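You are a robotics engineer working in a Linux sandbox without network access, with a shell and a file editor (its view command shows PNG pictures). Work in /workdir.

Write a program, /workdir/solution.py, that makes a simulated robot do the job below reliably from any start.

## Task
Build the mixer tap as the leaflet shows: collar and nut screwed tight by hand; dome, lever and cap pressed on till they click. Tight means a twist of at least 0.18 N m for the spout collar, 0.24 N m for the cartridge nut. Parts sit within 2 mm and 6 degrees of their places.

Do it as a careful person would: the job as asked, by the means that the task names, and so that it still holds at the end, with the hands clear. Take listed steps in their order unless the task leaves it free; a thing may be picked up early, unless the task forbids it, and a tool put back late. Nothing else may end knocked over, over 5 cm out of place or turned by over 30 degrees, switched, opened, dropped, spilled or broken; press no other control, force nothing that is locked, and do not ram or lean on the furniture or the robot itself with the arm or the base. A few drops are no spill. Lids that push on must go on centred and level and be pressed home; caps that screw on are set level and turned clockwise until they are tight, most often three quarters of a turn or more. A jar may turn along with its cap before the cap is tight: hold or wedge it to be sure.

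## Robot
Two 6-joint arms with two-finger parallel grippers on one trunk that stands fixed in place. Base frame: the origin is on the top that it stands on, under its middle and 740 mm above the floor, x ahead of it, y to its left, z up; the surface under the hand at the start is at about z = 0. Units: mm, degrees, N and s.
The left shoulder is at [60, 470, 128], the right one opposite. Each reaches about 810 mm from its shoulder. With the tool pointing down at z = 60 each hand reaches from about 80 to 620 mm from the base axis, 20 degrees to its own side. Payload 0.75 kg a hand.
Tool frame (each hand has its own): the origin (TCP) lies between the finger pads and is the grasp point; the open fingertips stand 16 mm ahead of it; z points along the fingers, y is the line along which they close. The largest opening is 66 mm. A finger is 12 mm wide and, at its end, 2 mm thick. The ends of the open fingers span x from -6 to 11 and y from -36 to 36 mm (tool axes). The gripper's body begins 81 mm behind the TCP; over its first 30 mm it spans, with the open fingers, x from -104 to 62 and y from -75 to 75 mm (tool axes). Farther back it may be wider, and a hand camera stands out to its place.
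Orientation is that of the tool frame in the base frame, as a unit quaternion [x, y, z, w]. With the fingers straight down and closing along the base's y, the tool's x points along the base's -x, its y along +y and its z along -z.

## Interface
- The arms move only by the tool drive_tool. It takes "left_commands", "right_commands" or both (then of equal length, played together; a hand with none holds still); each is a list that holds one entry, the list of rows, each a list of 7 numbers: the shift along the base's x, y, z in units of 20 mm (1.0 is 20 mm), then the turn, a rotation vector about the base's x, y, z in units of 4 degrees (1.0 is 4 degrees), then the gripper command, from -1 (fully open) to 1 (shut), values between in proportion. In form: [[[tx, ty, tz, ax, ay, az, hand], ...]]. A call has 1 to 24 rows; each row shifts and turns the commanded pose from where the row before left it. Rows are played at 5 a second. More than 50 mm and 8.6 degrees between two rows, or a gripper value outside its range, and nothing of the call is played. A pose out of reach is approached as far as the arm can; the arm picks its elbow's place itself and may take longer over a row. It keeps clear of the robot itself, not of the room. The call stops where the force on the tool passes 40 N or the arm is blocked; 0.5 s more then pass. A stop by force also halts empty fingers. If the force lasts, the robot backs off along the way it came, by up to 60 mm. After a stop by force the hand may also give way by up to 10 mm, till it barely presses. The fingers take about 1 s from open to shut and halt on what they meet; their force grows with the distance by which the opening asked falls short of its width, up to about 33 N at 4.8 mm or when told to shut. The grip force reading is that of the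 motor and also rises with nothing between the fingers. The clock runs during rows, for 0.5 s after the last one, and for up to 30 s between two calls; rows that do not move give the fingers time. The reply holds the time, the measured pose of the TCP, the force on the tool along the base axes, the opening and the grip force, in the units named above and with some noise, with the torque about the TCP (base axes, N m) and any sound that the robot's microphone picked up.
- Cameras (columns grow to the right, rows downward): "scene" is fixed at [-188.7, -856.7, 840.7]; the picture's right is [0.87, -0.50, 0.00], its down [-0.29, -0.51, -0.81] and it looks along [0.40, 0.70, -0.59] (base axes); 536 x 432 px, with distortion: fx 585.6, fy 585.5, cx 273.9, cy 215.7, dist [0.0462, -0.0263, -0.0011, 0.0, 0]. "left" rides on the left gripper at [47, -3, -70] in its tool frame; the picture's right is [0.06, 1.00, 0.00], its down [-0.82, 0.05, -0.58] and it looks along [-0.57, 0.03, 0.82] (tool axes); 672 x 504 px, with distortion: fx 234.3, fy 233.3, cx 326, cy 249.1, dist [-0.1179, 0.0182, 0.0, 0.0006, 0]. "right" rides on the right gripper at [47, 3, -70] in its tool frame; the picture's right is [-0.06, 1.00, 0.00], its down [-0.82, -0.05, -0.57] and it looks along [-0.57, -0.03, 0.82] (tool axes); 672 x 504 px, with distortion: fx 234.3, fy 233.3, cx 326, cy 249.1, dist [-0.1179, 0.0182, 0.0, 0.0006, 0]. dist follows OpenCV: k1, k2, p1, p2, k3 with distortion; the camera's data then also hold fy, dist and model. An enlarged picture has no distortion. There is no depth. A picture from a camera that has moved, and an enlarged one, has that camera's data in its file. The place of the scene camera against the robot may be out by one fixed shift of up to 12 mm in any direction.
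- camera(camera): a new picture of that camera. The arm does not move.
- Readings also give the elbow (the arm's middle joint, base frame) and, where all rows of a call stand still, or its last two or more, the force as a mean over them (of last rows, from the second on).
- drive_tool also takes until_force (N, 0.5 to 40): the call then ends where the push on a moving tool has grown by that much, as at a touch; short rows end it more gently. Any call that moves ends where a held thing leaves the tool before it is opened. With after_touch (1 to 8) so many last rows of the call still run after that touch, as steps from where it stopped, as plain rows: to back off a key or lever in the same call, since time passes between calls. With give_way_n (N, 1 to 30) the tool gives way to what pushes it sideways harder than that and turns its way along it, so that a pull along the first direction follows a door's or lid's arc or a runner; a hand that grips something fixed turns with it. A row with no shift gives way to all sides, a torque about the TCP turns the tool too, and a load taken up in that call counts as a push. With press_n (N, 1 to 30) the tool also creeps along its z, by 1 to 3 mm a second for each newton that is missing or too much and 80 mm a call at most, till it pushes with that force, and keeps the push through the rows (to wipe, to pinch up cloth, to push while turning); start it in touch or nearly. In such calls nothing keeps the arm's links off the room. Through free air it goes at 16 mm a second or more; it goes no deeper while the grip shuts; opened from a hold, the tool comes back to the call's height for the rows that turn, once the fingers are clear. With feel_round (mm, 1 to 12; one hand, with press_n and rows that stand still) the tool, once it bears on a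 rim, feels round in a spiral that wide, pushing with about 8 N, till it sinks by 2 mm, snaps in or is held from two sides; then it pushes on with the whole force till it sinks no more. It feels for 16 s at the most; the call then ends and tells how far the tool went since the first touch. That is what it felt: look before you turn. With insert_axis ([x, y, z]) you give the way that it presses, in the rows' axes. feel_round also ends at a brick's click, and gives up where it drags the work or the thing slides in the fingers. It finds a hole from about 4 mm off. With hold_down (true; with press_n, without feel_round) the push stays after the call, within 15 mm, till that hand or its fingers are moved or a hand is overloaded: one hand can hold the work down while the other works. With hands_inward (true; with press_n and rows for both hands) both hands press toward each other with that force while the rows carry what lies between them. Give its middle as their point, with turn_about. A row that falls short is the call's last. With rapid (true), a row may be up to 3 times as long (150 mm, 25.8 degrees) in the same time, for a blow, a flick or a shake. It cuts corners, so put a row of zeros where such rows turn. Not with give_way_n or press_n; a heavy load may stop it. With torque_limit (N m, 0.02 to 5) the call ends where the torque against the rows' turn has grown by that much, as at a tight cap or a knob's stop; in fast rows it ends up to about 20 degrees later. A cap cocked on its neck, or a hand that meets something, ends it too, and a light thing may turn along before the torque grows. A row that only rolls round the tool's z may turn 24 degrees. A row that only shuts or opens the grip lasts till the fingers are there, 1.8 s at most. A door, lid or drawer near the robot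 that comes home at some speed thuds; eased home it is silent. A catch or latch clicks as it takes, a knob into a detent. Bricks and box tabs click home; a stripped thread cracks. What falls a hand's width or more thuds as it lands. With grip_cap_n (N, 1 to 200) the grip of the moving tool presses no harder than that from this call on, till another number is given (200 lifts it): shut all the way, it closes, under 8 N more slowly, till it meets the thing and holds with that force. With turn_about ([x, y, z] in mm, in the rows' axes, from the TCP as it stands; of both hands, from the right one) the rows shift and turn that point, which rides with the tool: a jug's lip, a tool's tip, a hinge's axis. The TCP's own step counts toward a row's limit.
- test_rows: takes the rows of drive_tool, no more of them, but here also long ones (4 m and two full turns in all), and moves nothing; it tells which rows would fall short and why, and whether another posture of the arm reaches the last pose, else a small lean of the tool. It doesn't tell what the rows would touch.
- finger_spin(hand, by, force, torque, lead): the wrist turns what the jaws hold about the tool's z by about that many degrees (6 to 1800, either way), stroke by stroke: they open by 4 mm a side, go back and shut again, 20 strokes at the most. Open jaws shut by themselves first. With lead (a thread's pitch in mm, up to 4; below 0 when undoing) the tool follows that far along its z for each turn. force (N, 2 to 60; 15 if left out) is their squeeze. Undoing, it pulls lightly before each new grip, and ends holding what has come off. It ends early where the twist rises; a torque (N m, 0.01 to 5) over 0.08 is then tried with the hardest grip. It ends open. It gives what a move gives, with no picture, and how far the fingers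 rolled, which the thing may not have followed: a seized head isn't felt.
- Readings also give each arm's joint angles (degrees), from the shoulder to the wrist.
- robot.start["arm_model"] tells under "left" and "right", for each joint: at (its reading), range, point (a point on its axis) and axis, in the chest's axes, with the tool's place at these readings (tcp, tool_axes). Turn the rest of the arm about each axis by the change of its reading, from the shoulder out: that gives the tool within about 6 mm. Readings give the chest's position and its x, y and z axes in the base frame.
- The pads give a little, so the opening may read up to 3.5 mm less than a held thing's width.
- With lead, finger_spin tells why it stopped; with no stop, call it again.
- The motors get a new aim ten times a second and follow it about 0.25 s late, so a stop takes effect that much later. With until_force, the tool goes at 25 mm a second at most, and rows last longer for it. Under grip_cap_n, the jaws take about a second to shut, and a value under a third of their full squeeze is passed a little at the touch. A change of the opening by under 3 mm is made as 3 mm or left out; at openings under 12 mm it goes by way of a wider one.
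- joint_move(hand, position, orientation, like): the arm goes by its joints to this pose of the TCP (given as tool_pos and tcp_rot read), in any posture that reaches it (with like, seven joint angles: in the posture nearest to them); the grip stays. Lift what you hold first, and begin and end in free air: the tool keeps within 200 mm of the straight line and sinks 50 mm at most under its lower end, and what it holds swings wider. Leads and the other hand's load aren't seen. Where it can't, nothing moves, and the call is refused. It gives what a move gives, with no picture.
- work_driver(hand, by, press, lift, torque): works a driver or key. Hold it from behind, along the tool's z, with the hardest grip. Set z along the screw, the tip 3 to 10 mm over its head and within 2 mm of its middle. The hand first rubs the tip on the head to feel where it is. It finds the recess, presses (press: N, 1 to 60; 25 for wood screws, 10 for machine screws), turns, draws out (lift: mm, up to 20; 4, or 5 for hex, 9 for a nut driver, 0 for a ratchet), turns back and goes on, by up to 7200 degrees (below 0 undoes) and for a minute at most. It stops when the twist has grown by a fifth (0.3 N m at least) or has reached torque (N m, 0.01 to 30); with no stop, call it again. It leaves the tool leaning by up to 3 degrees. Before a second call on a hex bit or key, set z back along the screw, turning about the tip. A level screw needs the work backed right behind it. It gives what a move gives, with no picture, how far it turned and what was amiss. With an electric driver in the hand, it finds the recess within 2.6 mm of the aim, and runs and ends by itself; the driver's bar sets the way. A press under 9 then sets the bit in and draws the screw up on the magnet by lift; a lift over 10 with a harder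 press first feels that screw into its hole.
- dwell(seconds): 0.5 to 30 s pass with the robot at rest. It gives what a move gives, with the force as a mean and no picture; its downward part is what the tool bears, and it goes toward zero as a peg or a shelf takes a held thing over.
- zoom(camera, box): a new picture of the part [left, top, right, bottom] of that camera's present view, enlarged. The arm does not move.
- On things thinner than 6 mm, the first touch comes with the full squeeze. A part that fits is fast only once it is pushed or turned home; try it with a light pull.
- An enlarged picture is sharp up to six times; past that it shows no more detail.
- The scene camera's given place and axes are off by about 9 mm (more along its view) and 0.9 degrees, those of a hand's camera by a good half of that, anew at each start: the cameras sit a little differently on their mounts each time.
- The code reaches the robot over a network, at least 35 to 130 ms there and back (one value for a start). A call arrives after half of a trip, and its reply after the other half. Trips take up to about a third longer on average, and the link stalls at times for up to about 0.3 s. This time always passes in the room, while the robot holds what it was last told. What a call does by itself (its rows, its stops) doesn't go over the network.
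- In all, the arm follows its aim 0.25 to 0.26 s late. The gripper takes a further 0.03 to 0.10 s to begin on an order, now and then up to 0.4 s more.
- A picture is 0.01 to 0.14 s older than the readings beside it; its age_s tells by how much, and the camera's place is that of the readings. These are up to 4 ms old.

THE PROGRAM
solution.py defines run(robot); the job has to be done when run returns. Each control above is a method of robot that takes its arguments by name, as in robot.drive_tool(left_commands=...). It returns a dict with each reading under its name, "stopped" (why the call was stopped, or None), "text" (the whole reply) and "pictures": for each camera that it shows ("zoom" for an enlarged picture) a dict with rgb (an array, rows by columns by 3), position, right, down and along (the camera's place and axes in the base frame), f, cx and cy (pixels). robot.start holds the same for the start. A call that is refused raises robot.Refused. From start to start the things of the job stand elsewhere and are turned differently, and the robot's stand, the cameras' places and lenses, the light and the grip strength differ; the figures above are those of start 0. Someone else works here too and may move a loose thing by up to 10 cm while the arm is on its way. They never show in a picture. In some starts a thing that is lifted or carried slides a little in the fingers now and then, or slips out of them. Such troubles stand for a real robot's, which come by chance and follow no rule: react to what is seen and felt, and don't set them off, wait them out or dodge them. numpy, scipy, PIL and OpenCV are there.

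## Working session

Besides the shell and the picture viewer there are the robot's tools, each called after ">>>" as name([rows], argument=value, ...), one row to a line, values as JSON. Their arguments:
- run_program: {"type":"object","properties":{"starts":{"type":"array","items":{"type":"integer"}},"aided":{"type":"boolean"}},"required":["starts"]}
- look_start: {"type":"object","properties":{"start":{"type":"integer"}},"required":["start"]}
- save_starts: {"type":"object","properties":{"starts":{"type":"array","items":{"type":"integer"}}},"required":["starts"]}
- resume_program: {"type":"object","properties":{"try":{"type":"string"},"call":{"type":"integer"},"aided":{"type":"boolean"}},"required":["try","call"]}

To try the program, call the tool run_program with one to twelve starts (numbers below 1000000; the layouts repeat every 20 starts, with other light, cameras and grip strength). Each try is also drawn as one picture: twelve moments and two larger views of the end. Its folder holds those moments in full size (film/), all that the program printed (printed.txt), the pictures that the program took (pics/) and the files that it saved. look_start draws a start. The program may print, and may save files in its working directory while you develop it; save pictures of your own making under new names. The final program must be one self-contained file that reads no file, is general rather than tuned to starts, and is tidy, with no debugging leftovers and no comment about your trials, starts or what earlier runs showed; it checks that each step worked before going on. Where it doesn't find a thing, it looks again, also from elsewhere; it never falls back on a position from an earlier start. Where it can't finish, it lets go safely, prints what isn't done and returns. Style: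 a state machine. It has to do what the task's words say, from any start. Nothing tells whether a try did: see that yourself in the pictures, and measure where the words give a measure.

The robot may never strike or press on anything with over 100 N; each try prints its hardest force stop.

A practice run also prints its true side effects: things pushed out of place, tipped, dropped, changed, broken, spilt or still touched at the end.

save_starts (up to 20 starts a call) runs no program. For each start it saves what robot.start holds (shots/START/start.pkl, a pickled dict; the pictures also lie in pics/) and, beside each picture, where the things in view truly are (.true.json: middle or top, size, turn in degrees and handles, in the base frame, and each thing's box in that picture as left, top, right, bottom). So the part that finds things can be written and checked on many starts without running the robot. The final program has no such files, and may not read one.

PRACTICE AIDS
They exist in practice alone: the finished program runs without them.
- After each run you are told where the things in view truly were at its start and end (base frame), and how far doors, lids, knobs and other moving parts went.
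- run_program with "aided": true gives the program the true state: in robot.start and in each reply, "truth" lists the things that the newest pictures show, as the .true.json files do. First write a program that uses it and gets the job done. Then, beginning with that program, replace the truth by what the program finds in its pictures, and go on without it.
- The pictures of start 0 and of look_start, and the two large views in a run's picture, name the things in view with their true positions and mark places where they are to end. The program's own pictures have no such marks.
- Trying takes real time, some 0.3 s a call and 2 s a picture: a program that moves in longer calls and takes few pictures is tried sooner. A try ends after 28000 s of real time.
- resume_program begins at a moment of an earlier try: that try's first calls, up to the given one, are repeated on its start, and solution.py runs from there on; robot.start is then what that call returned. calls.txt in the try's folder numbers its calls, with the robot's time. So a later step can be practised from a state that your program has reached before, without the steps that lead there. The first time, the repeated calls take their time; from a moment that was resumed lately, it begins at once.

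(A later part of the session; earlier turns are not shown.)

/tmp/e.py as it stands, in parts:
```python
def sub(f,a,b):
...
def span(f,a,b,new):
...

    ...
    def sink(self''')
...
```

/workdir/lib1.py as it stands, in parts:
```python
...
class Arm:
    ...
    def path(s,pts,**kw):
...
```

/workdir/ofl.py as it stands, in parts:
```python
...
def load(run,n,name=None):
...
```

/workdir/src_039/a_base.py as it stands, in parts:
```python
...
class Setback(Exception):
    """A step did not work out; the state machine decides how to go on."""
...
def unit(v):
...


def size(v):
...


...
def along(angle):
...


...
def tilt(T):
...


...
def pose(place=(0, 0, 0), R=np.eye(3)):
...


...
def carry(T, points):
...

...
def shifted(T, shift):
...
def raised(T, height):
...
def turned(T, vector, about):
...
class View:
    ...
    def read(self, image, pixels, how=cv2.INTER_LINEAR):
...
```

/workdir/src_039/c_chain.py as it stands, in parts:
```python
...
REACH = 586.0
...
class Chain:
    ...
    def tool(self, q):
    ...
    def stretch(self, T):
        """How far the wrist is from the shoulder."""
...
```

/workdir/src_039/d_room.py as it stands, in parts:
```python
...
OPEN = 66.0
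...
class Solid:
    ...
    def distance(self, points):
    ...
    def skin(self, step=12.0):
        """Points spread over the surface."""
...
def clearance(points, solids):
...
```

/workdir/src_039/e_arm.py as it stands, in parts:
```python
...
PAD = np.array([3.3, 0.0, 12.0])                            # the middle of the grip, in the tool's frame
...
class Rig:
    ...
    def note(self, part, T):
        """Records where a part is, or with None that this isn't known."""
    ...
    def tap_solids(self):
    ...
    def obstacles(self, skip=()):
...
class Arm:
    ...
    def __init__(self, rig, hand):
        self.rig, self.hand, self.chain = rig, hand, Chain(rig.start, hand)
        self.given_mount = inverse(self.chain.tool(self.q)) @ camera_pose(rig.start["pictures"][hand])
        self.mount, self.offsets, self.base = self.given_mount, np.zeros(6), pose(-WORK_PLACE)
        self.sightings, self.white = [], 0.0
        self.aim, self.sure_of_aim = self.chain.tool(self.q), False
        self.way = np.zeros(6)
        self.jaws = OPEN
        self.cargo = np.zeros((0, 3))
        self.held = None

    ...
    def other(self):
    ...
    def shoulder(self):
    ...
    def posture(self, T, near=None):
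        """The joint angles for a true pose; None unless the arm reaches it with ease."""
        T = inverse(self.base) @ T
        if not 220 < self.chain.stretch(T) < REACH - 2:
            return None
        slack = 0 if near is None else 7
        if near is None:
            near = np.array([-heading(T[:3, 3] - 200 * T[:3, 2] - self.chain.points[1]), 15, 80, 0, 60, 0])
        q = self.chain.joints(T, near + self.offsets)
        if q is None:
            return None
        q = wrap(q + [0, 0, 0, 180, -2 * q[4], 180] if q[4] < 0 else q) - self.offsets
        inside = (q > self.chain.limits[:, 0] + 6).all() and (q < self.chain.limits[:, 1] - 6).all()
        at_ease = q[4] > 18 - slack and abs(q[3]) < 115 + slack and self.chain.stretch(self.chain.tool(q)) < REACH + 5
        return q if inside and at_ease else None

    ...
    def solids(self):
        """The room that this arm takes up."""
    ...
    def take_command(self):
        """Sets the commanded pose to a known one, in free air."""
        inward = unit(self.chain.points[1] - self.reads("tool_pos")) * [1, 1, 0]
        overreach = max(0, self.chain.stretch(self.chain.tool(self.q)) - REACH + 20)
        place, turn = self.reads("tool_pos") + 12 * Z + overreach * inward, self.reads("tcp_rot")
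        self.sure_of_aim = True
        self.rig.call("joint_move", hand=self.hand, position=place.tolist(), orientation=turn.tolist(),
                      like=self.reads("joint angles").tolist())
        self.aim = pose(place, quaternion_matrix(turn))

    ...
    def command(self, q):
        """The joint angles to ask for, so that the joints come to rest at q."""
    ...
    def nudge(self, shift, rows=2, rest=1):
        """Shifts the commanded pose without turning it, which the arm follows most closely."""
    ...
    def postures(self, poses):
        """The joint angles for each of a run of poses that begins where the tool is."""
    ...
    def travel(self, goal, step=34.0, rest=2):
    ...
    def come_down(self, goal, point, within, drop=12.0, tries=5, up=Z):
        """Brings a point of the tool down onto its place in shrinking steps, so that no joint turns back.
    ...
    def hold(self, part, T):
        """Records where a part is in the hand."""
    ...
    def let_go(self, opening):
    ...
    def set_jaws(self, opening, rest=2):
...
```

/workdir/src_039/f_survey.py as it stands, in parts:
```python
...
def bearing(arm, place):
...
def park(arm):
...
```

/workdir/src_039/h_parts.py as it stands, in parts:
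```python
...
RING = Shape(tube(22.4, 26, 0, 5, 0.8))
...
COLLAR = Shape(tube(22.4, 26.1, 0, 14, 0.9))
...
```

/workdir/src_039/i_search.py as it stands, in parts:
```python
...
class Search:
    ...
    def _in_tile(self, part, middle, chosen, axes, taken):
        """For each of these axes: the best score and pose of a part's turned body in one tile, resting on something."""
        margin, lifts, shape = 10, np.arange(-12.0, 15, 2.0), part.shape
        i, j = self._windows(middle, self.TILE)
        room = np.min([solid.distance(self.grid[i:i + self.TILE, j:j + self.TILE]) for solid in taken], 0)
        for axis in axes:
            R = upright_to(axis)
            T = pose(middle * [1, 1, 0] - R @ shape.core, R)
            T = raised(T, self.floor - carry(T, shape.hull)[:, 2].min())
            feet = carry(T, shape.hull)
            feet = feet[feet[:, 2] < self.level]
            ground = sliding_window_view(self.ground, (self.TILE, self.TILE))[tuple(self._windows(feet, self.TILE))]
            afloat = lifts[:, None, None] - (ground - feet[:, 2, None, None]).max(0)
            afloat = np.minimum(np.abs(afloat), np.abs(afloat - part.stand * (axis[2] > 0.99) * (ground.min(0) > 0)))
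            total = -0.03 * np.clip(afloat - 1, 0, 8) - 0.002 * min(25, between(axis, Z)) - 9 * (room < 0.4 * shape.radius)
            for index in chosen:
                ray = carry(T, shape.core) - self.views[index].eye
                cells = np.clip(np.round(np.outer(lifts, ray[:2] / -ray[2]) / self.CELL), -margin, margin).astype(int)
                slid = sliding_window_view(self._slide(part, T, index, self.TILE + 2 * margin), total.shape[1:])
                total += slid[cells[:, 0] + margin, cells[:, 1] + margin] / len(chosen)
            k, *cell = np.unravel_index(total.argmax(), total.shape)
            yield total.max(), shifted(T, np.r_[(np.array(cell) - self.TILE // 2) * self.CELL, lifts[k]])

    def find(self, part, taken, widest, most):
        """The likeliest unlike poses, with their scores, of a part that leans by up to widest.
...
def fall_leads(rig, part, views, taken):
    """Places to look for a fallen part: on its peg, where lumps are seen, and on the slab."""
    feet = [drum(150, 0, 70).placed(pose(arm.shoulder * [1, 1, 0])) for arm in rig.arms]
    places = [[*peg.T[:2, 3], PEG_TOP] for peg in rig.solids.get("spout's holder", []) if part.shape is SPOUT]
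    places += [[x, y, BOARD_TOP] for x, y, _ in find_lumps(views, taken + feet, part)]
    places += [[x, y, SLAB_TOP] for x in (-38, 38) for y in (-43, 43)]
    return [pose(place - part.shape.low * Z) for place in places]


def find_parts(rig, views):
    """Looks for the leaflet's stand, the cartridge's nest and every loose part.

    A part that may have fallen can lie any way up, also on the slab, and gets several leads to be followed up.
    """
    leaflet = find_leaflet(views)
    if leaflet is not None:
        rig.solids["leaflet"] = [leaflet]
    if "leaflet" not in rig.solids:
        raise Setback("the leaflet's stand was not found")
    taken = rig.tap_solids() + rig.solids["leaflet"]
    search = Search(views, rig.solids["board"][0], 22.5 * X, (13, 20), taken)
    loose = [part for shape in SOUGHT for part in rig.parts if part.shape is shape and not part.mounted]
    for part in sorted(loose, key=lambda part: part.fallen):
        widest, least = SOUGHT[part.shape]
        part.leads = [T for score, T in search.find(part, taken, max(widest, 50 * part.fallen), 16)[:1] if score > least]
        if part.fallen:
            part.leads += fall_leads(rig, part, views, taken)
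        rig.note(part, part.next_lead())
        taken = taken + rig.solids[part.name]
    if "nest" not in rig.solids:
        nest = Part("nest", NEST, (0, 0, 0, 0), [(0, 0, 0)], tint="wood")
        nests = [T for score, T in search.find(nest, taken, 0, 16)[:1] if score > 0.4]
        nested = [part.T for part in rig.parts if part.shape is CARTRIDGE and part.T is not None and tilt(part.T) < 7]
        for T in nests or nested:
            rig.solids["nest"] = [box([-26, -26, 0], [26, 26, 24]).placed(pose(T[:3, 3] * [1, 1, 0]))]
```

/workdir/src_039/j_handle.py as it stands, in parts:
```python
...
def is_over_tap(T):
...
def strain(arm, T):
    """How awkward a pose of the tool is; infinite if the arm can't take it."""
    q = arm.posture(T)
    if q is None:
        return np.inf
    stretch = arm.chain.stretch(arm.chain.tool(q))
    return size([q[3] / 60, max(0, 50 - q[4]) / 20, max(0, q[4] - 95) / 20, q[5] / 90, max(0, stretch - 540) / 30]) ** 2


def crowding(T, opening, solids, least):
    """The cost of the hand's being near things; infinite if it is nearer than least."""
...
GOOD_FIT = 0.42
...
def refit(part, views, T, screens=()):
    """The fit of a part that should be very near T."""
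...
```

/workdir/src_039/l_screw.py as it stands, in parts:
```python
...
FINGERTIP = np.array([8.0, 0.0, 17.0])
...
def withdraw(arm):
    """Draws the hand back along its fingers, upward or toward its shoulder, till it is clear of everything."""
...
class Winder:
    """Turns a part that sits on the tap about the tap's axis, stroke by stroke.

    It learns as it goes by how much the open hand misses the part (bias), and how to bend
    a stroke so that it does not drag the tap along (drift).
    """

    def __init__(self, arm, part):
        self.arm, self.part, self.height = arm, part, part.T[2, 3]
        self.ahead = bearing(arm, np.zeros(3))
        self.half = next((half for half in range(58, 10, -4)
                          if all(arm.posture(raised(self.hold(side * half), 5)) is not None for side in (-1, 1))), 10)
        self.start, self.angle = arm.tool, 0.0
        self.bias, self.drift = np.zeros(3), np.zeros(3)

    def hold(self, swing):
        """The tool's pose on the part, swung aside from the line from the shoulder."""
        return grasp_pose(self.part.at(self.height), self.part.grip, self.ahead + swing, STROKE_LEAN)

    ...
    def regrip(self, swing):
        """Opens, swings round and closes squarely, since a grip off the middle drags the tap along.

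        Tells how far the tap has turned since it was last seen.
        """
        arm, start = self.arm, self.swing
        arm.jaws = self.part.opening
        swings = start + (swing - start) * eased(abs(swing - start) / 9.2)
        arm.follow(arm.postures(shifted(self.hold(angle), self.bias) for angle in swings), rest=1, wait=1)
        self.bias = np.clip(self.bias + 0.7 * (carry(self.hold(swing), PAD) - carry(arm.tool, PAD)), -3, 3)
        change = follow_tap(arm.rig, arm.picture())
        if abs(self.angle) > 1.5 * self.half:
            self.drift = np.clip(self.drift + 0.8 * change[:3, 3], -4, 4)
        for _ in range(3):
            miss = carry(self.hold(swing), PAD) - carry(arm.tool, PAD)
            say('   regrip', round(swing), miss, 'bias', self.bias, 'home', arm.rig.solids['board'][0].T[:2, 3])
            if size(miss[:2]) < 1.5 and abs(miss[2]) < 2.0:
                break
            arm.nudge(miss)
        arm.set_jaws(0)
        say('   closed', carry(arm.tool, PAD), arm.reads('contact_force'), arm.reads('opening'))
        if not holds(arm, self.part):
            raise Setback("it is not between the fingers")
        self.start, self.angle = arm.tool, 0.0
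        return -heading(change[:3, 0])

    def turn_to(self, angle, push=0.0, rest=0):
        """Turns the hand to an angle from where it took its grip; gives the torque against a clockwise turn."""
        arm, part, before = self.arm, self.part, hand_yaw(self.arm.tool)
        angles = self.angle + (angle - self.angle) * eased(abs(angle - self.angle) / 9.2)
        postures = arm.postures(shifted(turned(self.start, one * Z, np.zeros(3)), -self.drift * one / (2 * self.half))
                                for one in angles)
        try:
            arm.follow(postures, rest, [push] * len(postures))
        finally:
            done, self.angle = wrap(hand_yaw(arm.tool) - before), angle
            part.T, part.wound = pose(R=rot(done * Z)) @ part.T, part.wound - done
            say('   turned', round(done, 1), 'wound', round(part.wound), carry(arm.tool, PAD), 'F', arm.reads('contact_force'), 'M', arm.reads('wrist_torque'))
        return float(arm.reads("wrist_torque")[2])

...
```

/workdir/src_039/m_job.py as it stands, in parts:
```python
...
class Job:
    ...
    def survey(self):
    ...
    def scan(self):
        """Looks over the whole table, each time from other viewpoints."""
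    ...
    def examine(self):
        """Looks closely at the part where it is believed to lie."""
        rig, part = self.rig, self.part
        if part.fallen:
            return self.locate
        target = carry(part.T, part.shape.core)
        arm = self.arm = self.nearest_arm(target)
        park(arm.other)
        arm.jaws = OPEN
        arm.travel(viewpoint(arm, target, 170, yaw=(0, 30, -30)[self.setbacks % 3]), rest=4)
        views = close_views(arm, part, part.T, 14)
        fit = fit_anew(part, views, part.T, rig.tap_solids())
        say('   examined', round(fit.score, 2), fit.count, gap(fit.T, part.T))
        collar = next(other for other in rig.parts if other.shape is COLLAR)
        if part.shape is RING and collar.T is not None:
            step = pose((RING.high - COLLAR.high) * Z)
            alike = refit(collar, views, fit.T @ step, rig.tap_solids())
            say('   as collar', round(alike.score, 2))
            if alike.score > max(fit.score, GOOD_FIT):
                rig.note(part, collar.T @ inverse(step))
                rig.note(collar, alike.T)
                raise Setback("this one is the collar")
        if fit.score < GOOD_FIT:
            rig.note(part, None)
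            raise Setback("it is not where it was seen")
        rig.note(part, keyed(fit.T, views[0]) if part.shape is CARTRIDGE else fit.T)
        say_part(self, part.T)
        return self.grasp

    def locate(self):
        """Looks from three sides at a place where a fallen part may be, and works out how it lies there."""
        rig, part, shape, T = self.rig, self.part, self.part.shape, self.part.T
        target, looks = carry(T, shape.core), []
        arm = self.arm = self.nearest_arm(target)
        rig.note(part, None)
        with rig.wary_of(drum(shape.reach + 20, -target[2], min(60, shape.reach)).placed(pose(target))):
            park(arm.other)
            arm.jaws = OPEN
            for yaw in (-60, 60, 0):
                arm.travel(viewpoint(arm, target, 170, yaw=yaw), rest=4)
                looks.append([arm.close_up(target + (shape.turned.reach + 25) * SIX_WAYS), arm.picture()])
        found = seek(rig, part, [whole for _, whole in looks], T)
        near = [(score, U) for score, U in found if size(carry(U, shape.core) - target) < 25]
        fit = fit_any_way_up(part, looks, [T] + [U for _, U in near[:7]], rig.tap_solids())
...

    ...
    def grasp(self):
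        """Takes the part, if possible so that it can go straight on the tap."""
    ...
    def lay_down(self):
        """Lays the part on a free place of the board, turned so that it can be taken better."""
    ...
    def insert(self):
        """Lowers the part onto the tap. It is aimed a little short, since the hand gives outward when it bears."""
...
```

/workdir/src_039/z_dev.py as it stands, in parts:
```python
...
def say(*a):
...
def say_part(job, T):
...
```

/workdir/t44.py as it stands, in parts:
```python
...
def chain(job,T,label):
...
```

```bash
cd /workdir && export OMP_NUM_THREADS=1 OPENBLAS_NUM_THREADS=1 && cat src/c_chain.py && cat > /tmp/t.py <<'E'
import sys; sys.path.insert(0,'/workdir')
from ofl import *
for run,nm in (('039_start287','collar'),('039_start287','nut'),('039_start272','nut'),('039_start279','nut')):
    cks=pickle.load(open(f'runs/{run}/ck.pkl','rb'))
    for n,s in cks:
        if s!='screw': continue
        job,st=load(run,n,s)
        if job.part.name!=nm: continue
        for arm in job.rig.arms:
            w=Winder(arm,job.part); out=[]
            for sw in (-58,-50,-40,0,40,50,58):
                q=arm.posture(w.hold(sw)); out.append(None if q is None else (round(arm.chain.stretch(arm.chain.tool(q))),round(arm.chain.stretch(arm.chain.tool(arm.command(q))))))
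            print(run[-3:],nm,arm.hand,w.half,round(size(arm.shoulder[:2])),out, arm.offsets.round(1))
        break
E
python /tmp/t.py
```

```text
# ---------------------------------------------------------------- kinematics

JOINTS = [0, 1, 3, 4, 5, 6]
REACH = 586.0


def camera_pose(picture):
    return pose(picture["position"], squared_up(np.c_[picture["right"], picture["down"], picture["along"]]))


class Chain:
    """An arm's kinematics, as its motors read them."""

    def __init__(self, start, hand):
        model, chest = start["arm_model"][hand], np.array(start["chest position"])
        self.zero = np.array(model["at"])[JOINTS]
        self.limits = np.array(model["range"])[JOINTS]
        self.points = np.array(model["point"])[JOINTS] + chest
        self.axes = unit(np.array(model["axis"])[JOINTS])
        self.home = pose(model["tcp"] + chest, squared_up(np.transpose(model["tool_axes"])))

    def frames(self, q):
        """The tool's pose, and a point on each joint's axis with that axis."""
        R, t = np.eye(3), np.zeros(3)
        points, axes = np.empty((6, 3)), np.empty((6, 3))
        for k, vector in enumerate(self.axes * (q - self.zero)[:, None]):
            points[k], axes[k] = R @ self.points[k] + t, R @ self.axes[k]
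            R = R @ rot(vector)
            t = points[k] - R @ self.points[k]
        return pose(t, R) @ self.home, points, axes

    def tool(self, q):
        return self.frames(q)[0]

    def slopes(self, q, point=np.zeros(3)):
        """The tool's pose, and how a degree of each joint shifts a point of the tool and turns it."""
        T, points, axes = self.frames(q)
        return T, np.vstack([np.radians(np.cross(axes, carry(T, point) - points)).T, axes.T])

    def joints(self, goal, near):
        """The joint angles for a pose, found from nearby ones; None if there are none."""
        q = np.array(near, float)
        for _ in range(30):
            T, slopes = self.slopes(q)
            miss = gap(goal, T)
            if size(miss) < 1e-3:
                return q
            step = solve(slopes, miss, 0.01)
            q += step * min(1.0, 25 / np.abs(step).max())
        return None

    def stretch(self, T):
        """How far the wrist is from the shoulder."""
        return size(T[:3, 3] - size(self.home[:3, 3] - self.points[4]) * T[:3, 2] - self.points[1])

    def weight(self, q):
        """The torque that the arm's own weight puts on each joint."""
        T, points, axes = self.frames(q)
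        middles = (points[1] + points[2]) / 2, (points[2] + points[4]) / 2, T[:3, 3] - 120 * T[:3, 2]
        return sum((np.cross(middle - points, -newtons * Z) * axes).sum(1) * (np.arange(6) < carried) / 1000
                   for middle, newtons, carried in zip(middles, (5.0, 5.0, 5.0), (2, 3, 6)))
287 collar left 54 575 [None, (577, 578), (568, 568), (550, 550), (568, 568), (577, 578), None] [ 0.  -0.1  0.2 -2.6 -0.8  3.2]
287 collar right 58 547 [(561, 561), (553, 553), (543, 544), (525, 525), (543, 544), (553, 553), (561, 561)] [ 0.   0.4  0.3 -2.1  0.6  0.9]
287 nut left 54 567 [(584, 584), (576, 576), (566, 567), (548, 549), (566, 567), (576, 576), (584, 584)] [ 0.  -0.1  0.2 -2.6 -0.8  3.2]
287 nut right 58 565 [(582, 582), (574, 574), (565, 565), (547, 547), (565, 565), (574, 574), (582, 582)] [ 0.   0.4  0.3 -2.1  0.6  0.9]
272 nut left 54 568 [None, (577, 577), (568, 568), (550, 550), (568, 568), (577, 577), None] [ 0.  -0.   0.2 -3.5  1.6  0.5]
272 nut right 58 549 [(568, 568), (560, 560), (550, 551), (532, 533), (550, 551), (560, 560), (568, 568)] [-0.  -0.3 -0.1 -1.2  1.2 -1.8]
279 nut left 10 618 [None, None, None, None, None, None, None] [ 0.  -0.1 -0.2 -1.3 -0.3 -0.8]
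279 nut right 58 507 [(530, 530), (521, 522), (512, 512), (494, 495), (512, 512), (521, 522), (530, 530)] [-0.   0.4 -0.4  1.7  1.5 -1.2]
```

```bash
cd /workdir && cat > t70.py <<'E'
import re,sys,glob,numpy as np
np.set_printoptions(precision=1,suppress=True,linewidth=200)
vec=lambda s:np.array(s.split(),float)
for f in sorted(glob.glob(f'runs/{sys.argv[1]}_*/log.txt')):
    L=open(f).read().split('\n'); r=np.array([310,455])/550.; 
    blocks=[];cur=None
    for l in L:
        if l.startswith('STATE'):
            cur=[] if l.split()[1]=='screw' else None
            if cur is not None: blocks.append((l.split()[2],cur))
        elif cur is not None: cur.append(l)
    for name,b in blocks:
        mv=[];bias=[];end=[];cl=[];Fz=[]
        for l in b:
            v=re.findall(r'\[([^\]]*)\]',l)
            if 'tap moved' in l: mv.append(-vec(v[0])@r)
            if 'regrip' in l: bias.append(vec(v[1])[:2]@r); home=vec(v[2])
            if 'closed' in l: cl.append(vec(v[0])[:2]@r)
            if 'turned -1' in l and float(l.split()[1])<-90: end.append(vec(v[0])[:2]@r)
        if len(end)>5: print(f[14:17],name[:3],'out',round(sum(mv),1),np.array(mv[-10:]),'bias',round(np.mean(bias[len(bias)//2:]),1),'closed',round(np.mean(cl),1),'end',round(np.mean(end[3:]),1))
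E
python t70.py 039
```

```text
272 col out 0.3 [ 0.4  0.2 -0.2 -0.3 -0.   0.3 -0.3  0.3 -0.3 -0.1] bias -0.1 closed 0.1 end 0.2
272 nut out -2.7 [-0.8 -0.3 -0.1 -0.1 -0.4  0.2 -0.7 -0.3  0.1 -0.2] bias 1.8 closed 0.1 end -0.2
273 col out 1.6 [ 0.6  0.6  0.1  0.5 -0.2 -0.5  0.1 -0.   0.2  0.2] bias 0.3 closed 0.3 end 0.1
273 nut out 0.5 [-0.9  0.1  0.1  0.2  0.3 -0.2  0.3  0.   0.7 -0.2] bias 0.2 closed -0.1 end -0.2
274 col out -2.0 [ 0.4 -0.  -0.9 -0.1 -0.4 -0.4 -0.   0.1 -0.2 -0. ] bias 1.7 closed 0.2 end 0.0
274 nut out -3.1 [-0.7 -0.3 -0.7  0.  -0.4 -0.4 -0.1 -0.3  0.1 -0.2] bias 2.0 closed 0.4 end 0.1
275 col out -5.8 [-0.2  0.  -0.3 -0.3 -0.2 -1.  -1.4 -0.8 -0.7 -0.8] bias 3.1 closed 0.2 end -0.6
275 nut out -11.7 [-0.1 -2.4 -1.8 -2.2 -1.4 -0.3 -0.8 -0.4 -1.  -1.5] bias 2.5 closed 0.3 end -0.7
276 col out -1.2 [ 0.4 -0.1  0.1  0.1 -0.2  0.1 -2.   0.1  0.2 -0.4] bias 2.2 closed -0.2 end -0.6
276 nut out -10.2 [-0.1 -2.3 -0.7 -0.5 -0.7 -0.4 -1.4 -1.3 -1.9 -1. ] bias 1.9 closed 0.1 end -1.1
277 col out -1.6 [ 0.9 -0.5 -0.3  0.2 -0.4  0.2 -0.3 -0.  -0.5 -0.1] bias 1.0 closed -0.1 end -0.2
277 nut out -2.0 [ 0.4 -0.2  0.  -0.7 -0.3 -0.5  0.  -0.3 -0.  -0.4] bias 2.5 closed 0.2 end 0.2
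278 col out 1.2 [ 0.2  0.   0.3 -0.6  0.3  0.1  0.1 -0.1  0.5 -0. ] bias -0.9 closed 0.1 end 0.2
278 nut out 1.8 [-0.4  0.   1.1  1.   0.4 -0.3  0.  -0.2  0.1  0.1] bias -0.8 closed -0.1 end -0.4
279 col out -1.2 [ 0.4 -0.3 -0.1 -0.4 -0.3  0.1 -0.2 -0.2 -0.2 -0.1] bias 0.9 closed 0.5 end 0.4
279 nut out 0.4 [-0.1  0.2 -0.1  0.1 -0.2 -0.   0.2  0.2  0.2 -0.1] bias -0.9 closed 0.5 end 0.8
280 col out -0.2 [ 0.7  0.  -0.6  0.2 -0.2 -0.4 -0.5  0.2  0.6  0.4] bias -1.3 closed 0.0 end 0.1
280 nut out -0.4 [ 0.   0.1  1.1 -0.2 -0.3 -0.2 -0.  -0.4 -0.8  0.3] bias -0.5 closed -0.2 end -0.7
287 col out 7.4 [0.6 0.1 0.4 0.  0.5 0.3 1.2 2.4 1.1 1.3] bias -2.5 closed -0.1 end 1.0
288 col out 2.2 [ 0.5  0.3  0.   0.3  0.2 -0.2  0.4  0.   0.3 -0.1] bias -0.4 closed 0.1 end -0.1
288 nut out 0.0 [-0.6  0.  -0.1 -0.1  0.   0.1  0.2  0.1 -0.1  0.6] bias 0.6 closed -0.0 end -0.2
```

```bash
cd /workdir && cat ed.py - > /tmp/e.py <<'E'

# winding: keep the bias through the stroke, stay off the end of the arm's reach, draw the tap home
sub('e_arm.py','''        if not 220 < self.chain.stretch(T) < REACH - 2:
            return None
        slack = 0 if near is None else 7
''','''        slack = 0 if near is None else 7
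        if not 220 < self.chain.stretch(T) < REACH - 2 + slack:
            return None
''')
sub('e_arm.py','''        at_ease = q[4] > 18 - slack and abs(q[3]) < 115 + slack and self.chain.stretch(self.chain.tool(q)) < REACH + 5
        return q if inside and at_ease else None''','''        at_ease = q[4] > 18 - slack and abs(q[3]) < 115 + slack and self.stretch(q) < REACH + 5 + slack
        return q if inside and at_ease else None

    def stretch(self, q):
        return np.inf if q is None else self.chain.stretch(self.chain.tool(q))''')
sub('e_arm.py','max(0, self.chain.stretch(self.chain.tool(self.q)) - REACH + 20)','max(0, self.stretch(self.q) - REACH + 20)')
sub('j_handle.py','''    stretch = arm.chain.stretch(arm.chain.tool(q))
    return size([q[3] / 60, max(0, 50 - q[4]) / 20, max(0, q[4] - 95) / 20, q[5] / 90, max(0, stretch - 540) / 30]) ** 2''','''    return size([q[3] / 60, max(0, 50 - q[4]) / 20, max(0, q[4] - 95) / 20, q[5] / 90, max(0, arm.stretch(q) - 540) / 30]) ** 2''')
sub('e_arm.py','''        self.way = np.zeros(6)
        self.jaws = OPEN''','''        self.way, self.bias = np.zeros(6), np.zeros(3)
        self.jaws = OPEN''')
span('l_screw.py','''    It learns as it goes''','''    def hold(self, swing)''','''    It learns as it goes by how much the hand misses its aim there (the arm's bias), and how to bend
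    a stroke so that it does not drag the tap away from its place (drift).
    """

    def __init__(self, arm, part):
        self.arm, self.part, self.height = arm, part, part.T[2, 3]
        self.ahead = bearing(arm, np.zeros(3))
        self.start, self.angle, self.drift = arm.tool, 0.0, np.zeros(3)
        self.half = self.widest_swing()

    def widest_swing(self):
        return next((half for half in range(58, 22, -4)
                     if all(self.arm.stretch(self.arm.posture(self.hold(side * half))) < REACH - 14 for side in (-1, 1))), 22)

''')
sub('l_screw.py','shifted(self.hold(angle), self.bias)','shifted(self.hold(angle), arm.bias)')
sub('l_screw.py','''        self.bias = np.clip(self.bias + 0.7 * (carry(self.hold(swing), PAD) - carry(arm.tool, PAD)), -3, 3)
''','''        arm.bias = np.clip(arm.bias + 0.6 * (carry(self.hold(swing), PAD) - carry(arm.tool, PAD)), -4.5, 4.5)
''')
sub('l_screw.py','''            self.drift = np.clip(self.drift + 0.8 * change[:3, 3], -4, 4)''','''            home = arm.rig.solids["board"][0].T[:3, 3] * [1, 1, 0]
            self.drift = np.clip(0.9 * self.drift + 0.8 * change[:3, 3] + 0.04 * home, -4, 4)''')
sub('l_screw.py',"'bias', self.bias","'bias', arm.bias")
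sub('l_screw.py','''        self.start, self.angle = arm.tool, 0.0
        return''','''        self.start, self.angle, self.half = arm.tool, 0.0, self.widest_swing()
        return''')
sub('l_screw.py','''        postures = arm.postures(shifted(turned(self.start, one * Z, np.zeros(3)), -self.drift * one / (2 * self.half))
                                for one in angles)''','''        postures = arm.postures(shifted(turned(self.start, one * Z, np.zeros(3)), arm.bias - self.drift * one / (2 * self.half))
                                for one in angles)''')

# rings and the collar
sub('i_search.py','''        part.leads = [T for score, T in search.find(part, taken, max(widest, 50 * part.fallen), 16)[:1] if score > least]
''','''        found = search.find(part, taken, max(widest, 50 * part.fallen), 16)[:3 if part.shape is RING else 1]
        part.leads = [T for score, T in found if score > max(least, found[0][0] - 0.3)]
''')
sub('i_search.py','''        room = np.min([solid.distance(self.grid[i:i + self.TILE, j:j + self.TILE]) for solid in taken], 0)
''','''        cells = self.grid[i:i + self.TILE, j:j + self.TILE]
        room = np.min([solid.distance(cells - lower * Z) for solid in taken for lower in (0, 14)], 0)
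''')
span('m_job.py','''        collar = next(other''','''        if fit.score < GOOD_FIT:
            rig.note(part, None)''','''        if part.shape is RING:
            collar = next(other for other in rig.parts if other.shape is COLLAR)
            alike = refit(collar, views, fit.T @ pose((RING.high - COLLAR.high) * Z), rig.tap_solids())
            say('   as collar', round(alike.score, 2))
            if alike.score > max(fit.score, GOOD_FIT):
                rig.note(part, None)
                rig.note(collar, alike.T)
                raise Setback("this one is the collar")
''')
E
python /tmp/e.py; grep -n 'SETBACK\|STATE scan\|runners collar\|examined\|plan\|refit collar\|anew' runs/039_start277/log.txt | sed -n '12,40p' | cut -c1-170; n=$(grep -n 'SETBACK nut' runs/039_start277/log.txt | cut -d: -f1); sed -n "$((n-14)),$((n+8))p" runs/039_start277/log.txt | cut -c1-170
```

```text
152:   anew 0.23 215 [-3.42  4.19  2.14 22.08  8.61  7.3 ]
153:SETBACK collar grasp it no longer lies as it did
156:   examined 0.17 297 [-5.13 -1.43 -1.97 -7.68 25.19 -3.1 ]
157:SETBACK collar examine it is not where it was seen
159:STATE scan collar left call 194 t 373.1 real 568
164:    runners collar [(0.39, [101.0, 268.0, 19.0], 0), (0.37, [-31.0, -169.0, 19.0], 0), (0.35, [13.0, 268.0, 19.0], 0)]
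168:   examined 0.43 289 [ 1.87 -4.42 -9.81  0.16  0.36  0.  ]
171:SETBACK collar grasp no hand can take it as it lies
174:   examined 0.4 269 [ 2.04  2.4   0.58 -0.09 -0.5  -0.  ]
175:SETBACK collar examine it is not where it was seen
177:STATE scan collar left call 224 t 453.9 real 660
183:    runners collar [(0.67, [-233.0, 260.0, 7.0], 0), (0.41, [95.0, 271.0, 36.0], 50), (0.39, [-223.0, -374.0, 24.0], 50)]
187:    runners collar [(0.76, [-230.0, 265.0, 7.0], 0), (0.49, [-234.0, 258.0, 21.0], 38), (0.45, [-230.0, 262.0, 21.0], 38)]
199:   plan right yaw 81 lean 35 pad [-0.   0.   9.5]
200:   refit collar 0.61 270 [ 0.46 -0.44  0.19  0.45  0.25 -0.  ]
210:   refit collar 0.58 207 [-0.02  0.99 -0.39  0.15 -0.04 -0.  ]
216:   refit collar 0.59 205 [ 0.49  0.21 -0.28  0.15 -0.23  0.  ]
226:   refit collar 0.57 166 [-0.17 -0.25  0.21  0.41 -0.17  0.  ]
299:   examined 0.65 122 [-3.32  2.63 -5.99 -0.69 -8.96 -4.45]
303:   plan right yaw -4 lean 24 pad [ 0. -0. 60.]
338:   plan right yaw -29 lean 36 pad [ 0.  0. 60.]
405:   examined 0.62 218 [ 0.67 -0.6  -0.02  0.47 -0.88  0.  ]
408:   plan right yaw 58 lean 16 pad [-0.  0. 19.]
481:SETBACK nut screw it is not between the fingers
513:   examined 0.59 109 [-0.71 -1.07 -1.33 -0.95  2.03 -0.01]
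516:   plan right yaw 40 lean 13 pad [ 0.  -0.   9.5]
561:   examined 0.53 393 [ 0.84 -0.63  0.82  0.53 -3.41  0.66]
564:   plan right yaw 24 lean 18 pad [-0. -0. 14.]
612:   examined 0.6 73 [ 1.15 -0.67 -1.14  0.16  0.29 -0.01]
   turned -115.4 wound 808 [  0.05  -0.24 172.89] F [ 1.2  0.4 -0.2] M [ 0.13 -0.15  0.05]
   tap moved [0.04 0.37] 0.04 tilt [0.18 0.05] dz -0.25
   regrip 58 [ 0.4  -0.26 -0.88] bias [1.   2.97 1.3 ] home [4.22 2.02]
   closed [ -0.14   1.22 173.99] [-0.2  0.5  3. ] 39.6
   turned -115.3 wound 924 [  1.57   0.02 173.67] F [1.6 0.  0.8] M [ 0.08 -0.07  0.09]
   tap moved [0.06 0.01] 0.02 tilt [0.19 0.03] dz 0.08
   regrip 58 [ 0.2  -0.03 -0.47] bias [1.18 2.95 0.97] home [4.28 2.03]
   closed [  0.2    0.07 173.44] [-2.8 -3.2  0.3] 39.6
   turned -115.9 wound 1040 [  0.27  -0.39 172.5 ] F [-0.7 -1.8 -0.2] M [ 0.19 -0.18  0.06]
   tap moved [0.07 0.49] 0.06 tilt [0.16 0.02] dz 0.07
   regrip 34 [-0.24 -2.09  0.64] bias [1.06 1.83 1.42] home [4.35 2.52]
   regrip 34 [-1.42 -0.95  0.44] bias [1.06 1.83 1.42] home [4.35 2.52]
   regrip 34 [-1.29 -0.98  0.53] bias [1.06 1.83 1.42] home [4.35 2.52]
   closed [  0.05  -0.97 166.93] [ 3.   3.5 -1. ] 50.0
SETBACK nut screw it is not between the fingers
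STATE recover nut right call 542 t 1116.7 real 1682
STATE inspect nut right call 544 t 1121.3 real 1686
   tap moved [ 0.32 -0.21] 0.02 tilt [0.17 0.06] dz 0.02
   on tap nut 0.63 134 [ 0.31 -1.37  0.72 -0.    0.16  0.  ]
   part [  0.31  -1.37 154.02] tilt 0.2 yaw 0.0 truth d [-0.3  1.4 -1. ] tilt 0 yaw -62.0 open 66.0
STATE fasten nut right call 548 t 1124.3 real 1690
STATE screw nut right call 548 t 1124.3 real 1690
   tap moved [0.04 1.01] -0.03 tilt [-0.04  0.13] dz 0.07
```

```bash
cd /workdir && cat > t71.py <<'E'
import glob,collections,re
D=collections.defaultdict(list)
for f in sorted(glob.glob('runs/03[1-9]_*/log.txt')):
    L=open(f).read().split('\n')
    for i,l in enumerate(L):
        if l.startswith('STATE'): w=l.split(); part=w[4] if w[2] in('lower','upper') else w[2]; state=w[1]
        if l.startswith('   examined') or l.startswith('   located'):
            nxt=[x for x in L[i+1:i+5] if 'truth d' in x]
            if nxt:
                d=[float(x) for x in re.search(r'truth d \[([^\]]*)\]',nxt[0]).group(1).split()]
                D[l.split()[0],part,'ok' if max(map(abs,d))<9 else 'FALSE'].append(float(l.split()[1]))
for k,v in sorted(D.items()): print(k,len(v),sorted(v)[:6],max(v))
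E
python t71.py
```

```text
('examined', 'cap', 'ok') 64 [0.5, 0.53, 0.57, 0.58, 0.58, 0.58] 0.69
('examined', 'cartridge', 'FALSE') 3 [0.42, 0.48, 0.53] 0.53
('examined', 'cartridge', 'ok') 85 [0.59, 0.59, 0.6, 0.6, 0.61, 0.61] 0.73
('examined', 'collar', 'FALSE') 2 [0.43, 0.46] 0.46
('examined', 'collar', 'ok') 57 [0.55, 0.55, 0.56, 0.56, 0.56, 0.57] 0.64
('examined', 'dome', 'FALSE') 9 [0.44, 0.44, 0.45, 0.62, 0.63, 0.64] 0.67
('examined', 'dome', 'ok') 58 [0.29, 0.53, 0.54, 0.54, 0.56, 0.56] 0.66
('examined', 'lever', 'FALSE') 7 [0.45, 0.45, 0.46, 0.46, 0.46, 0.48] 0.48
('examined', 'lever', 'ok') 70 [0.48, 0.49, 0.49, 0.5, 0.5, 0.52] 0.63
('examined', 'nut', 'FALSE') 1 [0.42] 0.42
('examined', 'nut', 'ok') 57 [0.43, 0.57, 0.57, 0.58, 0.6, 0.61] 0.69
('examined', 'ring', 'FALSE') 1 [0.46] 0.46
('examined', 'ring', 'ok') 95 [0.51, 0.53, 0.54, 0.54, 0.55, 0.56] 0.63
('examined', 'spout', 'FALSE') 4 [0.44, 0.47, 0.47, 0.54] 0.54
('examined', 'spout', 'ok') 66 [0.44, 0.47, 0.48, 0.48, 0.49, 0.49] 0.54
('located', 'cap', 'ok') 6 [0.59, 0.59, 0.6, 0.6, 0.6, 0.6] 0.6
('located', 'cartridge', 'ok') 5 [0.58, 0.61, 0.61, 0.62, 0.63] 0.63
('located', 'collar', 'ok') 3 [0.58, 0.58, 0.59] 0.59
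('located', 'dome', 'ok') 3 [0.56, 0.58, 0.59] 0.59
('located', 'lever', 'ok') 20 [0.48, 0.49, 0.5, 0.51, 0.51, 0.51] 0.56
('located', 'nut', 'ok') 1 [0.64] 0.64
('located', 'ring', 'ok') 1 [0.47] 0.47
('located', 'spout', 'ok') 11 [0.49, 0.49, 0.49, 0.49, 0.49, 0.49] 0.53
```

```bash
cd /workdir && cat ed.py - > /tmp/e.py <<'E'

span('l_screw.py','''        for _ in range(3):
            miss = carry(self.hold(swing), PAD)''','''        arm.set_jaws(0)
        say('   closed\'''','''        for attempt in range(8):
            miss = (carry(self.hold(swing), PAD) - carry(arm.tool, PAD)) * ([1, 1, 0.7] if attempt < 2 else [0, 0, 0.7])
            say('   regrip', round(swing), miss, 'bias', arm.bias, 'home', arm.rig.solids['board'][0].T[:2, 3])
            if size(miss[:2]) < 1.7 and abs(miss[2]) < 1.4:
                break
            arm.nudge(miss)
''')
sub('m_job.py','''        say_part(self, part.T)
        return self.grasp

    def locate(self):
        """Looks from three sides at a place where a fallen part may be, and works out how it lies there."""''','''        say_part(self, part.T)
        return self.grasp if fit.score > GOOD_FIT + (0.05 if part.has_bar else 0.08) else self.locate

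    def locate(self):
        """Looks from three sides at a place where a fallen or doubtful part may be, and works out how it lies there."""''')
sub('i_search.py','''        found = search.find(part, taken, max(widest, 50 * part.fallen), 16)[:3 if part.shape is RING else 1]
''','''        found = search.find(part, taken + holders * (not part.fallen), max(widest, 50 * part.fallen), 16)
        found = found[:3 if part.shape is RING else 1]
''')
sub('i_search.py','''    for part in sorted(loose, key=lambda part: part.fallen):
''','''    holders = [solid for part in rig.parts if part.mounted for solid in rig.solids.get(part.name + "'s holder", [])]
    for part in sorted(loose, key=lambda part: part.fallen):
''')

# dragging a part free
sub('j_handle.py','''def viewpoint(''','''def plan_drag(rig, part):
    """The arm, the tool's pose on top of a part and the shift that draws it to a freer place; else None."""
    points, middle = carry(part.T, part.shape.skin), carry(part.T, part.shape.core)
    low, top = np.sort(carry(part.T, part.shape.hull)[:, 2])[[0, -1]]
    around = [solid for solid in rig.obstacles([part.name]) if solid.skin(50.0)[:, 2].max() > low + 5]
    shift = max((35 * along(way) for way in range(0, 360, 15)),
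                key=lambda shift: sum(min(30, clearance(points + share * shift, around)) for share in (0.1, 0.3, 1))
                - size(middle + shift - 100 * Z) / 4 * (size(middle[:2]) > 200))
    least, best = np.inf, None
    for R in (hand_axes(yaw, lean) for yaw in range(0, 360, 20) for lean in (5, 20, 35)):
        tool = pose(middle * [1, 1, 0] + top * Z - R @ FINGERTIP, R)
        for arm in rig.arms:
            cost = sum(strain(arm, T) + crowding(T, 0, around, 1) for T in (raised(tool, 30), tool, shifted(tool, shift)))
            if cost < least:
                least, best = cost, (arm, tool, shift)
    return best


def viewpoint(''')
sub('j_handle.py','''PAD_GRIP = 0.09 ''','''FINGERTIP = np.array([8.0, 0.0, 17.0])
PAD_GRIP = 0.09 ''')
sub('l_screw.py','''FINGERTIP = np.array([8.0, 0.0, 17.0])
''','')
sub('m_job.py','''            part.failed_grasps.clear()
            raise Setback("no hand can take it as it lies")
''','''            part.failed_grasps.clear()
            if part.fallen and not is_over_tap(part.T):
                return self.drag
            part.fallen = True
            raise Setback("no hand can take it as it lies")
''')
sub('m_job.py','''    def bring(self):''','''    def drag(self):
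        """Draws a part that no hand can take away from its neighbours, with shut fingertips on it or in its bore."""
        rig, part = self.rig, self.part
        plan = plan_drag(rig, part)
        if plan is None:
            raise Setback("no hand can get at it")
        arm, tool, shift = plan
        self.arm, arm.jaws, top = arm, 0.0, carry(tool, FINGERTIP)
        park(arm.other)
        arm.travel(arm.posture(raised(tool, 25)), rest=0)
        arm.come_down(raised(tool, 3), FINGERTIP, 2.0, tries=1)
        arm.sink(FINGERTIP, top - min(9, part.shape.high - 1.5) * Z, 3)
        in_bore = carry(arm.tool, FINGERTIP)[2] < top[2] - min(6, part.shape.high - 2.5)
        say('   drag', shift, in_bore, carry(arm.tool, FINGERTIP) - top, arm.force)
        arm.nudge(shift + in_bore * (part.shape.radius - 8) * unit(shift), rows=10)
        say('   dragged', carry(arm.tool, FINGERTIP) - top, arm.force)
        arm.nudge(40 * Z, rows=4)
        rig.note(part, shifted(part.T, 0.6 * shift))
        return self.examine

    def bring(self):''')
E
python /tmp/e.py
cat > exp/drag.py <<'E'
MOST_STEPS = 12
def main(job, state):
    rig = job.rig; job.survey(); job.scan()
    for p in rig.parts:
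        if p.name not in ('collar', 'cartridge', 'nut', 'dome', 'lever', 'cap'): continue
        job.part = p
        try:
            if p.T is None: continue
            job.examine()
            if p.name in ('lever', 'cap') or p.name == 'cartridge' and tilt(p.T) < 45:
                if job.grasp().__name__ != 'bring': continue
                places = resting_places; globals()['resting_places'] = lambda r, q: [x for x in places(r, q) if tilt(x[1]) > 45 or p.name == 'lever']
                try: job.lay_down()
                finally: globals()['resting_places'] = places
                job.locate()
            p.fallen = True; a = carry(p.T, p.shape.core); t = tilt(p.T)
            job.drag(); job.locate()
            say('DRAG', p.name, round(t), '->', round(tilt(p.T)), carry(p.T, p.shape.core) - a)
        except Setback as s:
            say('DRAG', p.name, 'setback', s)
            try: job.arm.let_go(66); withdraw(job.arm)
            except Setback: pass
E
./build.sh exp/drag.py
```

```text
(no output)
```

>>> run_program(starts=[305,308,314,317], aided=true)

```text
start 305: the program ran to its end; ended at 451 s after 213 calls; force stops 0; side effects: none; picture: runs/040_start305/film.png
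truly, at the start (base frame, mm): slide ring middle [470.0, 205.0, 27.0], turned 180.0 degrees; tap spout middle [416.0, 105.0, 52.0], turned -90.0 degrees; slide ring middle [380.0, 205.0, 27.0], turned 180.0 degrees; tap cartridge middle [596.0, -263.0, 17.0], turned 91.0 degrees; spout collar middle [170.0, 71.0, 7.0], turned -57.0 degrees; cartridge nut middle [510.0, -129.0, 23.0], turned -177.0 degrees; dome cover middle [399.0, -193.0, 22.0], turned -83.0 degrees; tap lever middle [447.0, -325.0, 32.0], turned -90.0 degrees; lever cap middle [330.0, -315.0, 26.0], turned -90.0 degrees; tap body middle [370.0, -65.0, 87.0], turned -90.0 degrees; tap parts board middle [370.0, -65.0, 31.0], turned -90.0 degrees; mixer tap leaflet middle [694.0, 30.0, 133.0], turned -96.0 degrees
truly, at the end (base frame, mm): slide ring middle [470.0, 205.0, 27.0], turned 180.0 degrees; tap spout middle [416.0, 105.0, 52.0], turned -90.0 degrees; slide ring middle [380.0, 205.0, 27.0], turned 180.0 degrees; tap cartridge middle [596.0, -262.0, 17.0], turned 85.0 degrees; spout collar middle [144.0, 48.0, 7.0], turned -64.0 degrees; cartridge nut middle [541.0, -104.0, 18.0], turned -169.0 degrees; dome cover middle [440.0, -213.0, 22.0], turned -88.0 degrees; tap lever middle [355.0, -383.0, 23.0], turned -93.0 degrees; lever cap middle [330.0, -315.0, 26.0], turned -88.0 degrees; tap body middle [370.0, -65.0, 87.0], turned -90.0 degrees; tap parts board middle [370.0, -65.0, 31.0], turned -90.0 degrees; orange t-shirt middle [672.0, -484.0, 44.0], its own corners (two of the hem, then the upper outer ends) [[680.0, -577.0, 3.0], [654.0, -473.0, 2.0], [801.0, -564.0, 12.0], [613.0, -552.0, 1.0]], the middle of its top edge [704.0, -373.0, 5.0], 12% lying open

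start 308: the program ran to its end; ended at 485 s after 219 calls; force stops 0; side effects: none; picture: runs/040_start308/film.png
truly, at the start (base frame, mm): slide ring middle [470.0, 255.0, 27.0], turned 180.0 degrees; tap spout middle [416.0, 155.0, 52.0], turned -90.0 degrees; slide ring middle [380.0, 255.0, 27.0], turned 180.0 degrees; tap cartridge middle [551.0, 23.0, 17.0], turned 5.0 degrees; spout collar middle [187.0, 201.0, 13.0], turned 60.0 degrees; cartridge nut middle [383.0, -160.0, 23.0], turned 69.0 degrees; dome cover middle [524.0, -124.0, 22.0], turned -78.0 degrees; tap lever middle [447.0, -275.0, 32.0], turned -90.0 degrees; lever cap middle [330.0, -265.0, 26.0], turned -90.0 degrees; tap body middle [370.0, -15.0, 87.0], turned -90.0 degrees; tap parts board middle [370.0, -15.0, 31.0], turned -90.0 degrees
truly, at the end (base frame, mm): slide ring middle [470.0, 255.0, 27.0], turned 180.0 degrees; tap spout middle [416.0, 155.0, 52.0], turned -90.0 degrees; tap cartridge middle [553.0, 24.0, 17.0], turned 7.0 degrees; spout collar middle [187.0, 201.0, 13.0], turned 60.0 degrees; cartridge nut middle [426.0, -155.0, 23.0], turned 60.0 degrees; dome cover middle [538.0, -79.0, 19.0], turned -78.0 degrees; tap lever middle [398.0, -302.0, 23.0], turned 141.0 degrees; lever cap middle [330.0, -265.0, 26.0], turned -106.0 degrees; tap body middle [370.0, -15.0, 87.0], turned -90.0 degrees; tap parts board middle [370.0, -15.0, 31.0], turned -90.0 degrees; orange t-shirt middle [672.0, -433.0, 44.0], its own corners (two of the hem, then the upper outer ends) [[680.0, -527.0, 3.0], [654.0, -423.0, 2.0], [801.0, -514.0, 12.0], [613.0, -502.0, 1.0]], the middle of its top edge [704.0, -323.0, 5.0], 12% lying open; mixer tap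 leaflet middle [690.0, -15.0, 133.0], turned -90.0 degrees

start 314: the program ran to its end; ended at 554 s after 249 calls; force stops 0; side effects: none; picture: runs/040_start314/film.png
truly, at the start (base frame, mm): slide ring middle [470.0, 255.0, 27.0], turned 180.0 degrees; tap spout middle [416.0, 155.0, 52.0], turned -90.0 degrees; slide ring middle [380.0, 255.0, 27.0], turned 180.0 degrees; tap cartridge middle [499.0, 88.0, 54.0], turned -97.0 degrees; spout collar middle [174.0, 159.0, 7.0], turned -49.0 degrees; cartridge nut middle [385.0, -174.0, 23.0], turned -97.0 degrees; dome cover middle [460.0, -156.0, 22.0], turned -123.0 degrees; tap lever middle [447.0, -275.0, 31.0], turned -90.0 degrees; lever cap middle [330.0, -265.0, 26.0], turned -90.0 degrees; tap body middle [370.0, -15.0, 87.0], turned -90.0 degrees; tap parts board middle [370.0, -15.0, 31.0], turned -90.0 degrees; mixer tap leaflet middle [680.0, 62.0, 133.0], turned -87.0 degrees
truly, at the end (base frame, mm): slide ring middle [470.0, 255.0, 27.0], turned 180.0 degrees; tap spout middle [416.0, 155.0, 52.0], turned -90.0 degrees; slide ring middle [380.0, 255.0, 27.0], turned -180.0 degrees; tap cartridge middle [246.0, 315.0, 30.0], turned -28.0 degrees; spout collar middle [143.0, 138.0, 7.0], turned -55.0 degrees; cartridge nut middle [411.0, -200.0, 23.0], turned -104.0 degrees; dome cover middle [543.0, -132.0, 21.0], turned -124.0 degrees; tap lever middle [473.0, -133.0, 29.0], turned -89.0 degrees; lever cap middle [330.0, -265.0, 26.0], turned -88.0 degrees; tap body middle [370.0, -15.0, 87.0], turned -90.0 degrees; tap parts board middle [370.0, -15.0, 31.0], turned -90.0 degrees; orange t-shirt middle [672.0, -433.0, 44.0], its own corners (two of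 the hem, then the upper outer ends) [[680.0, -527.0, 3.0], [654.0, -423.0, 2.0], [801.0, -514.0, 12.0], [613.0, -502.0, 1.0]], the middle of its top edge [704.0, -323.0, 5.0], 12% lying open

start 317: the program ran to its end; ended at 475 s after 218 calls; force stops 0; side effects: none; picture: runs/040_start317/film.png
truly, at the start (base frame, mm): slide ring middle [470.0, 205.0, 27.0], turned 180.0 degrees; tap spout middle [416.0, 105.0, 52.0], turned -90.0 degrees; slide ring middle [380.0, 205.0, 27.0], turned 180.0 degrees; tap cartridge middle [619.0, -202.0, 18.0], turned 85.0 degrees; spout collar middle [186.0, 125.0, 13.0], turned -111.0 degrees; cartridge nut middle [413.0, -270.0, 23.0], turned 174.0 degrees; dome cover middle [508.0, -120.0, 22.0], turned -14.0 degrees; tap lever middle [447.0, -325.0, 32.0], turned -90.0 degrees; lever cap middle [330.0, -315.0, 26.0], turned -90.0 degrees; tap body middle [370.0, -65.0, 87.0], turned -90.0 degrees; tap parts board middle [370.0, -65.0, 31.0], turned -90.0 degrees; mixer tap leaflet middle [683.0, 50.0, 133.0], turned -85.0 degrees
truly, at the end (base frame, mm): slide ring middle [470.0, 205.0, 27.0], turned 180.0 degrees; tap spout middle [416.0, 105.0, 52.0], turned -90.0 degrees; slide ring middle [380.0, 205.0, 27.0], turned 180.0 degrees; tap cartridge middle [612.0, -186.0, 18.0], turned 88.0 degrees; spout collar middle [186.0, 125.0, 13.0], turned -111.0 degrees; cartridge nut middle [428.0, -229.0, 23.0], turned -173.0 degrees; dome cover middle [547.0, -116.0, 17.0], turned -23.0 degrees; tap lever middle [238.0, 41.0, 23.0], turned -10.0 degrees; lever cap middle [324.0, -350.0, 19.0], turned 55.0 degrees; tap body middle [370.0, -65.0, 87.0], turned -90.0 degrees; tap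 parts board middle [370.0, -65.0, 31.0], turned -90.0 degrees; orange t-shirt middle [672.0, -484.0, 44.0], its own corners (two of the hem, then the upper outer ends) [[680.0, -577.0, 3.0], [654.0, -473.0, 2.0], [801.0, -564.0, 12.0], [613.0, -552.0, 1.0]], the middle of its top edge [704.0, -373.0, 5.0], 12% lying open
```

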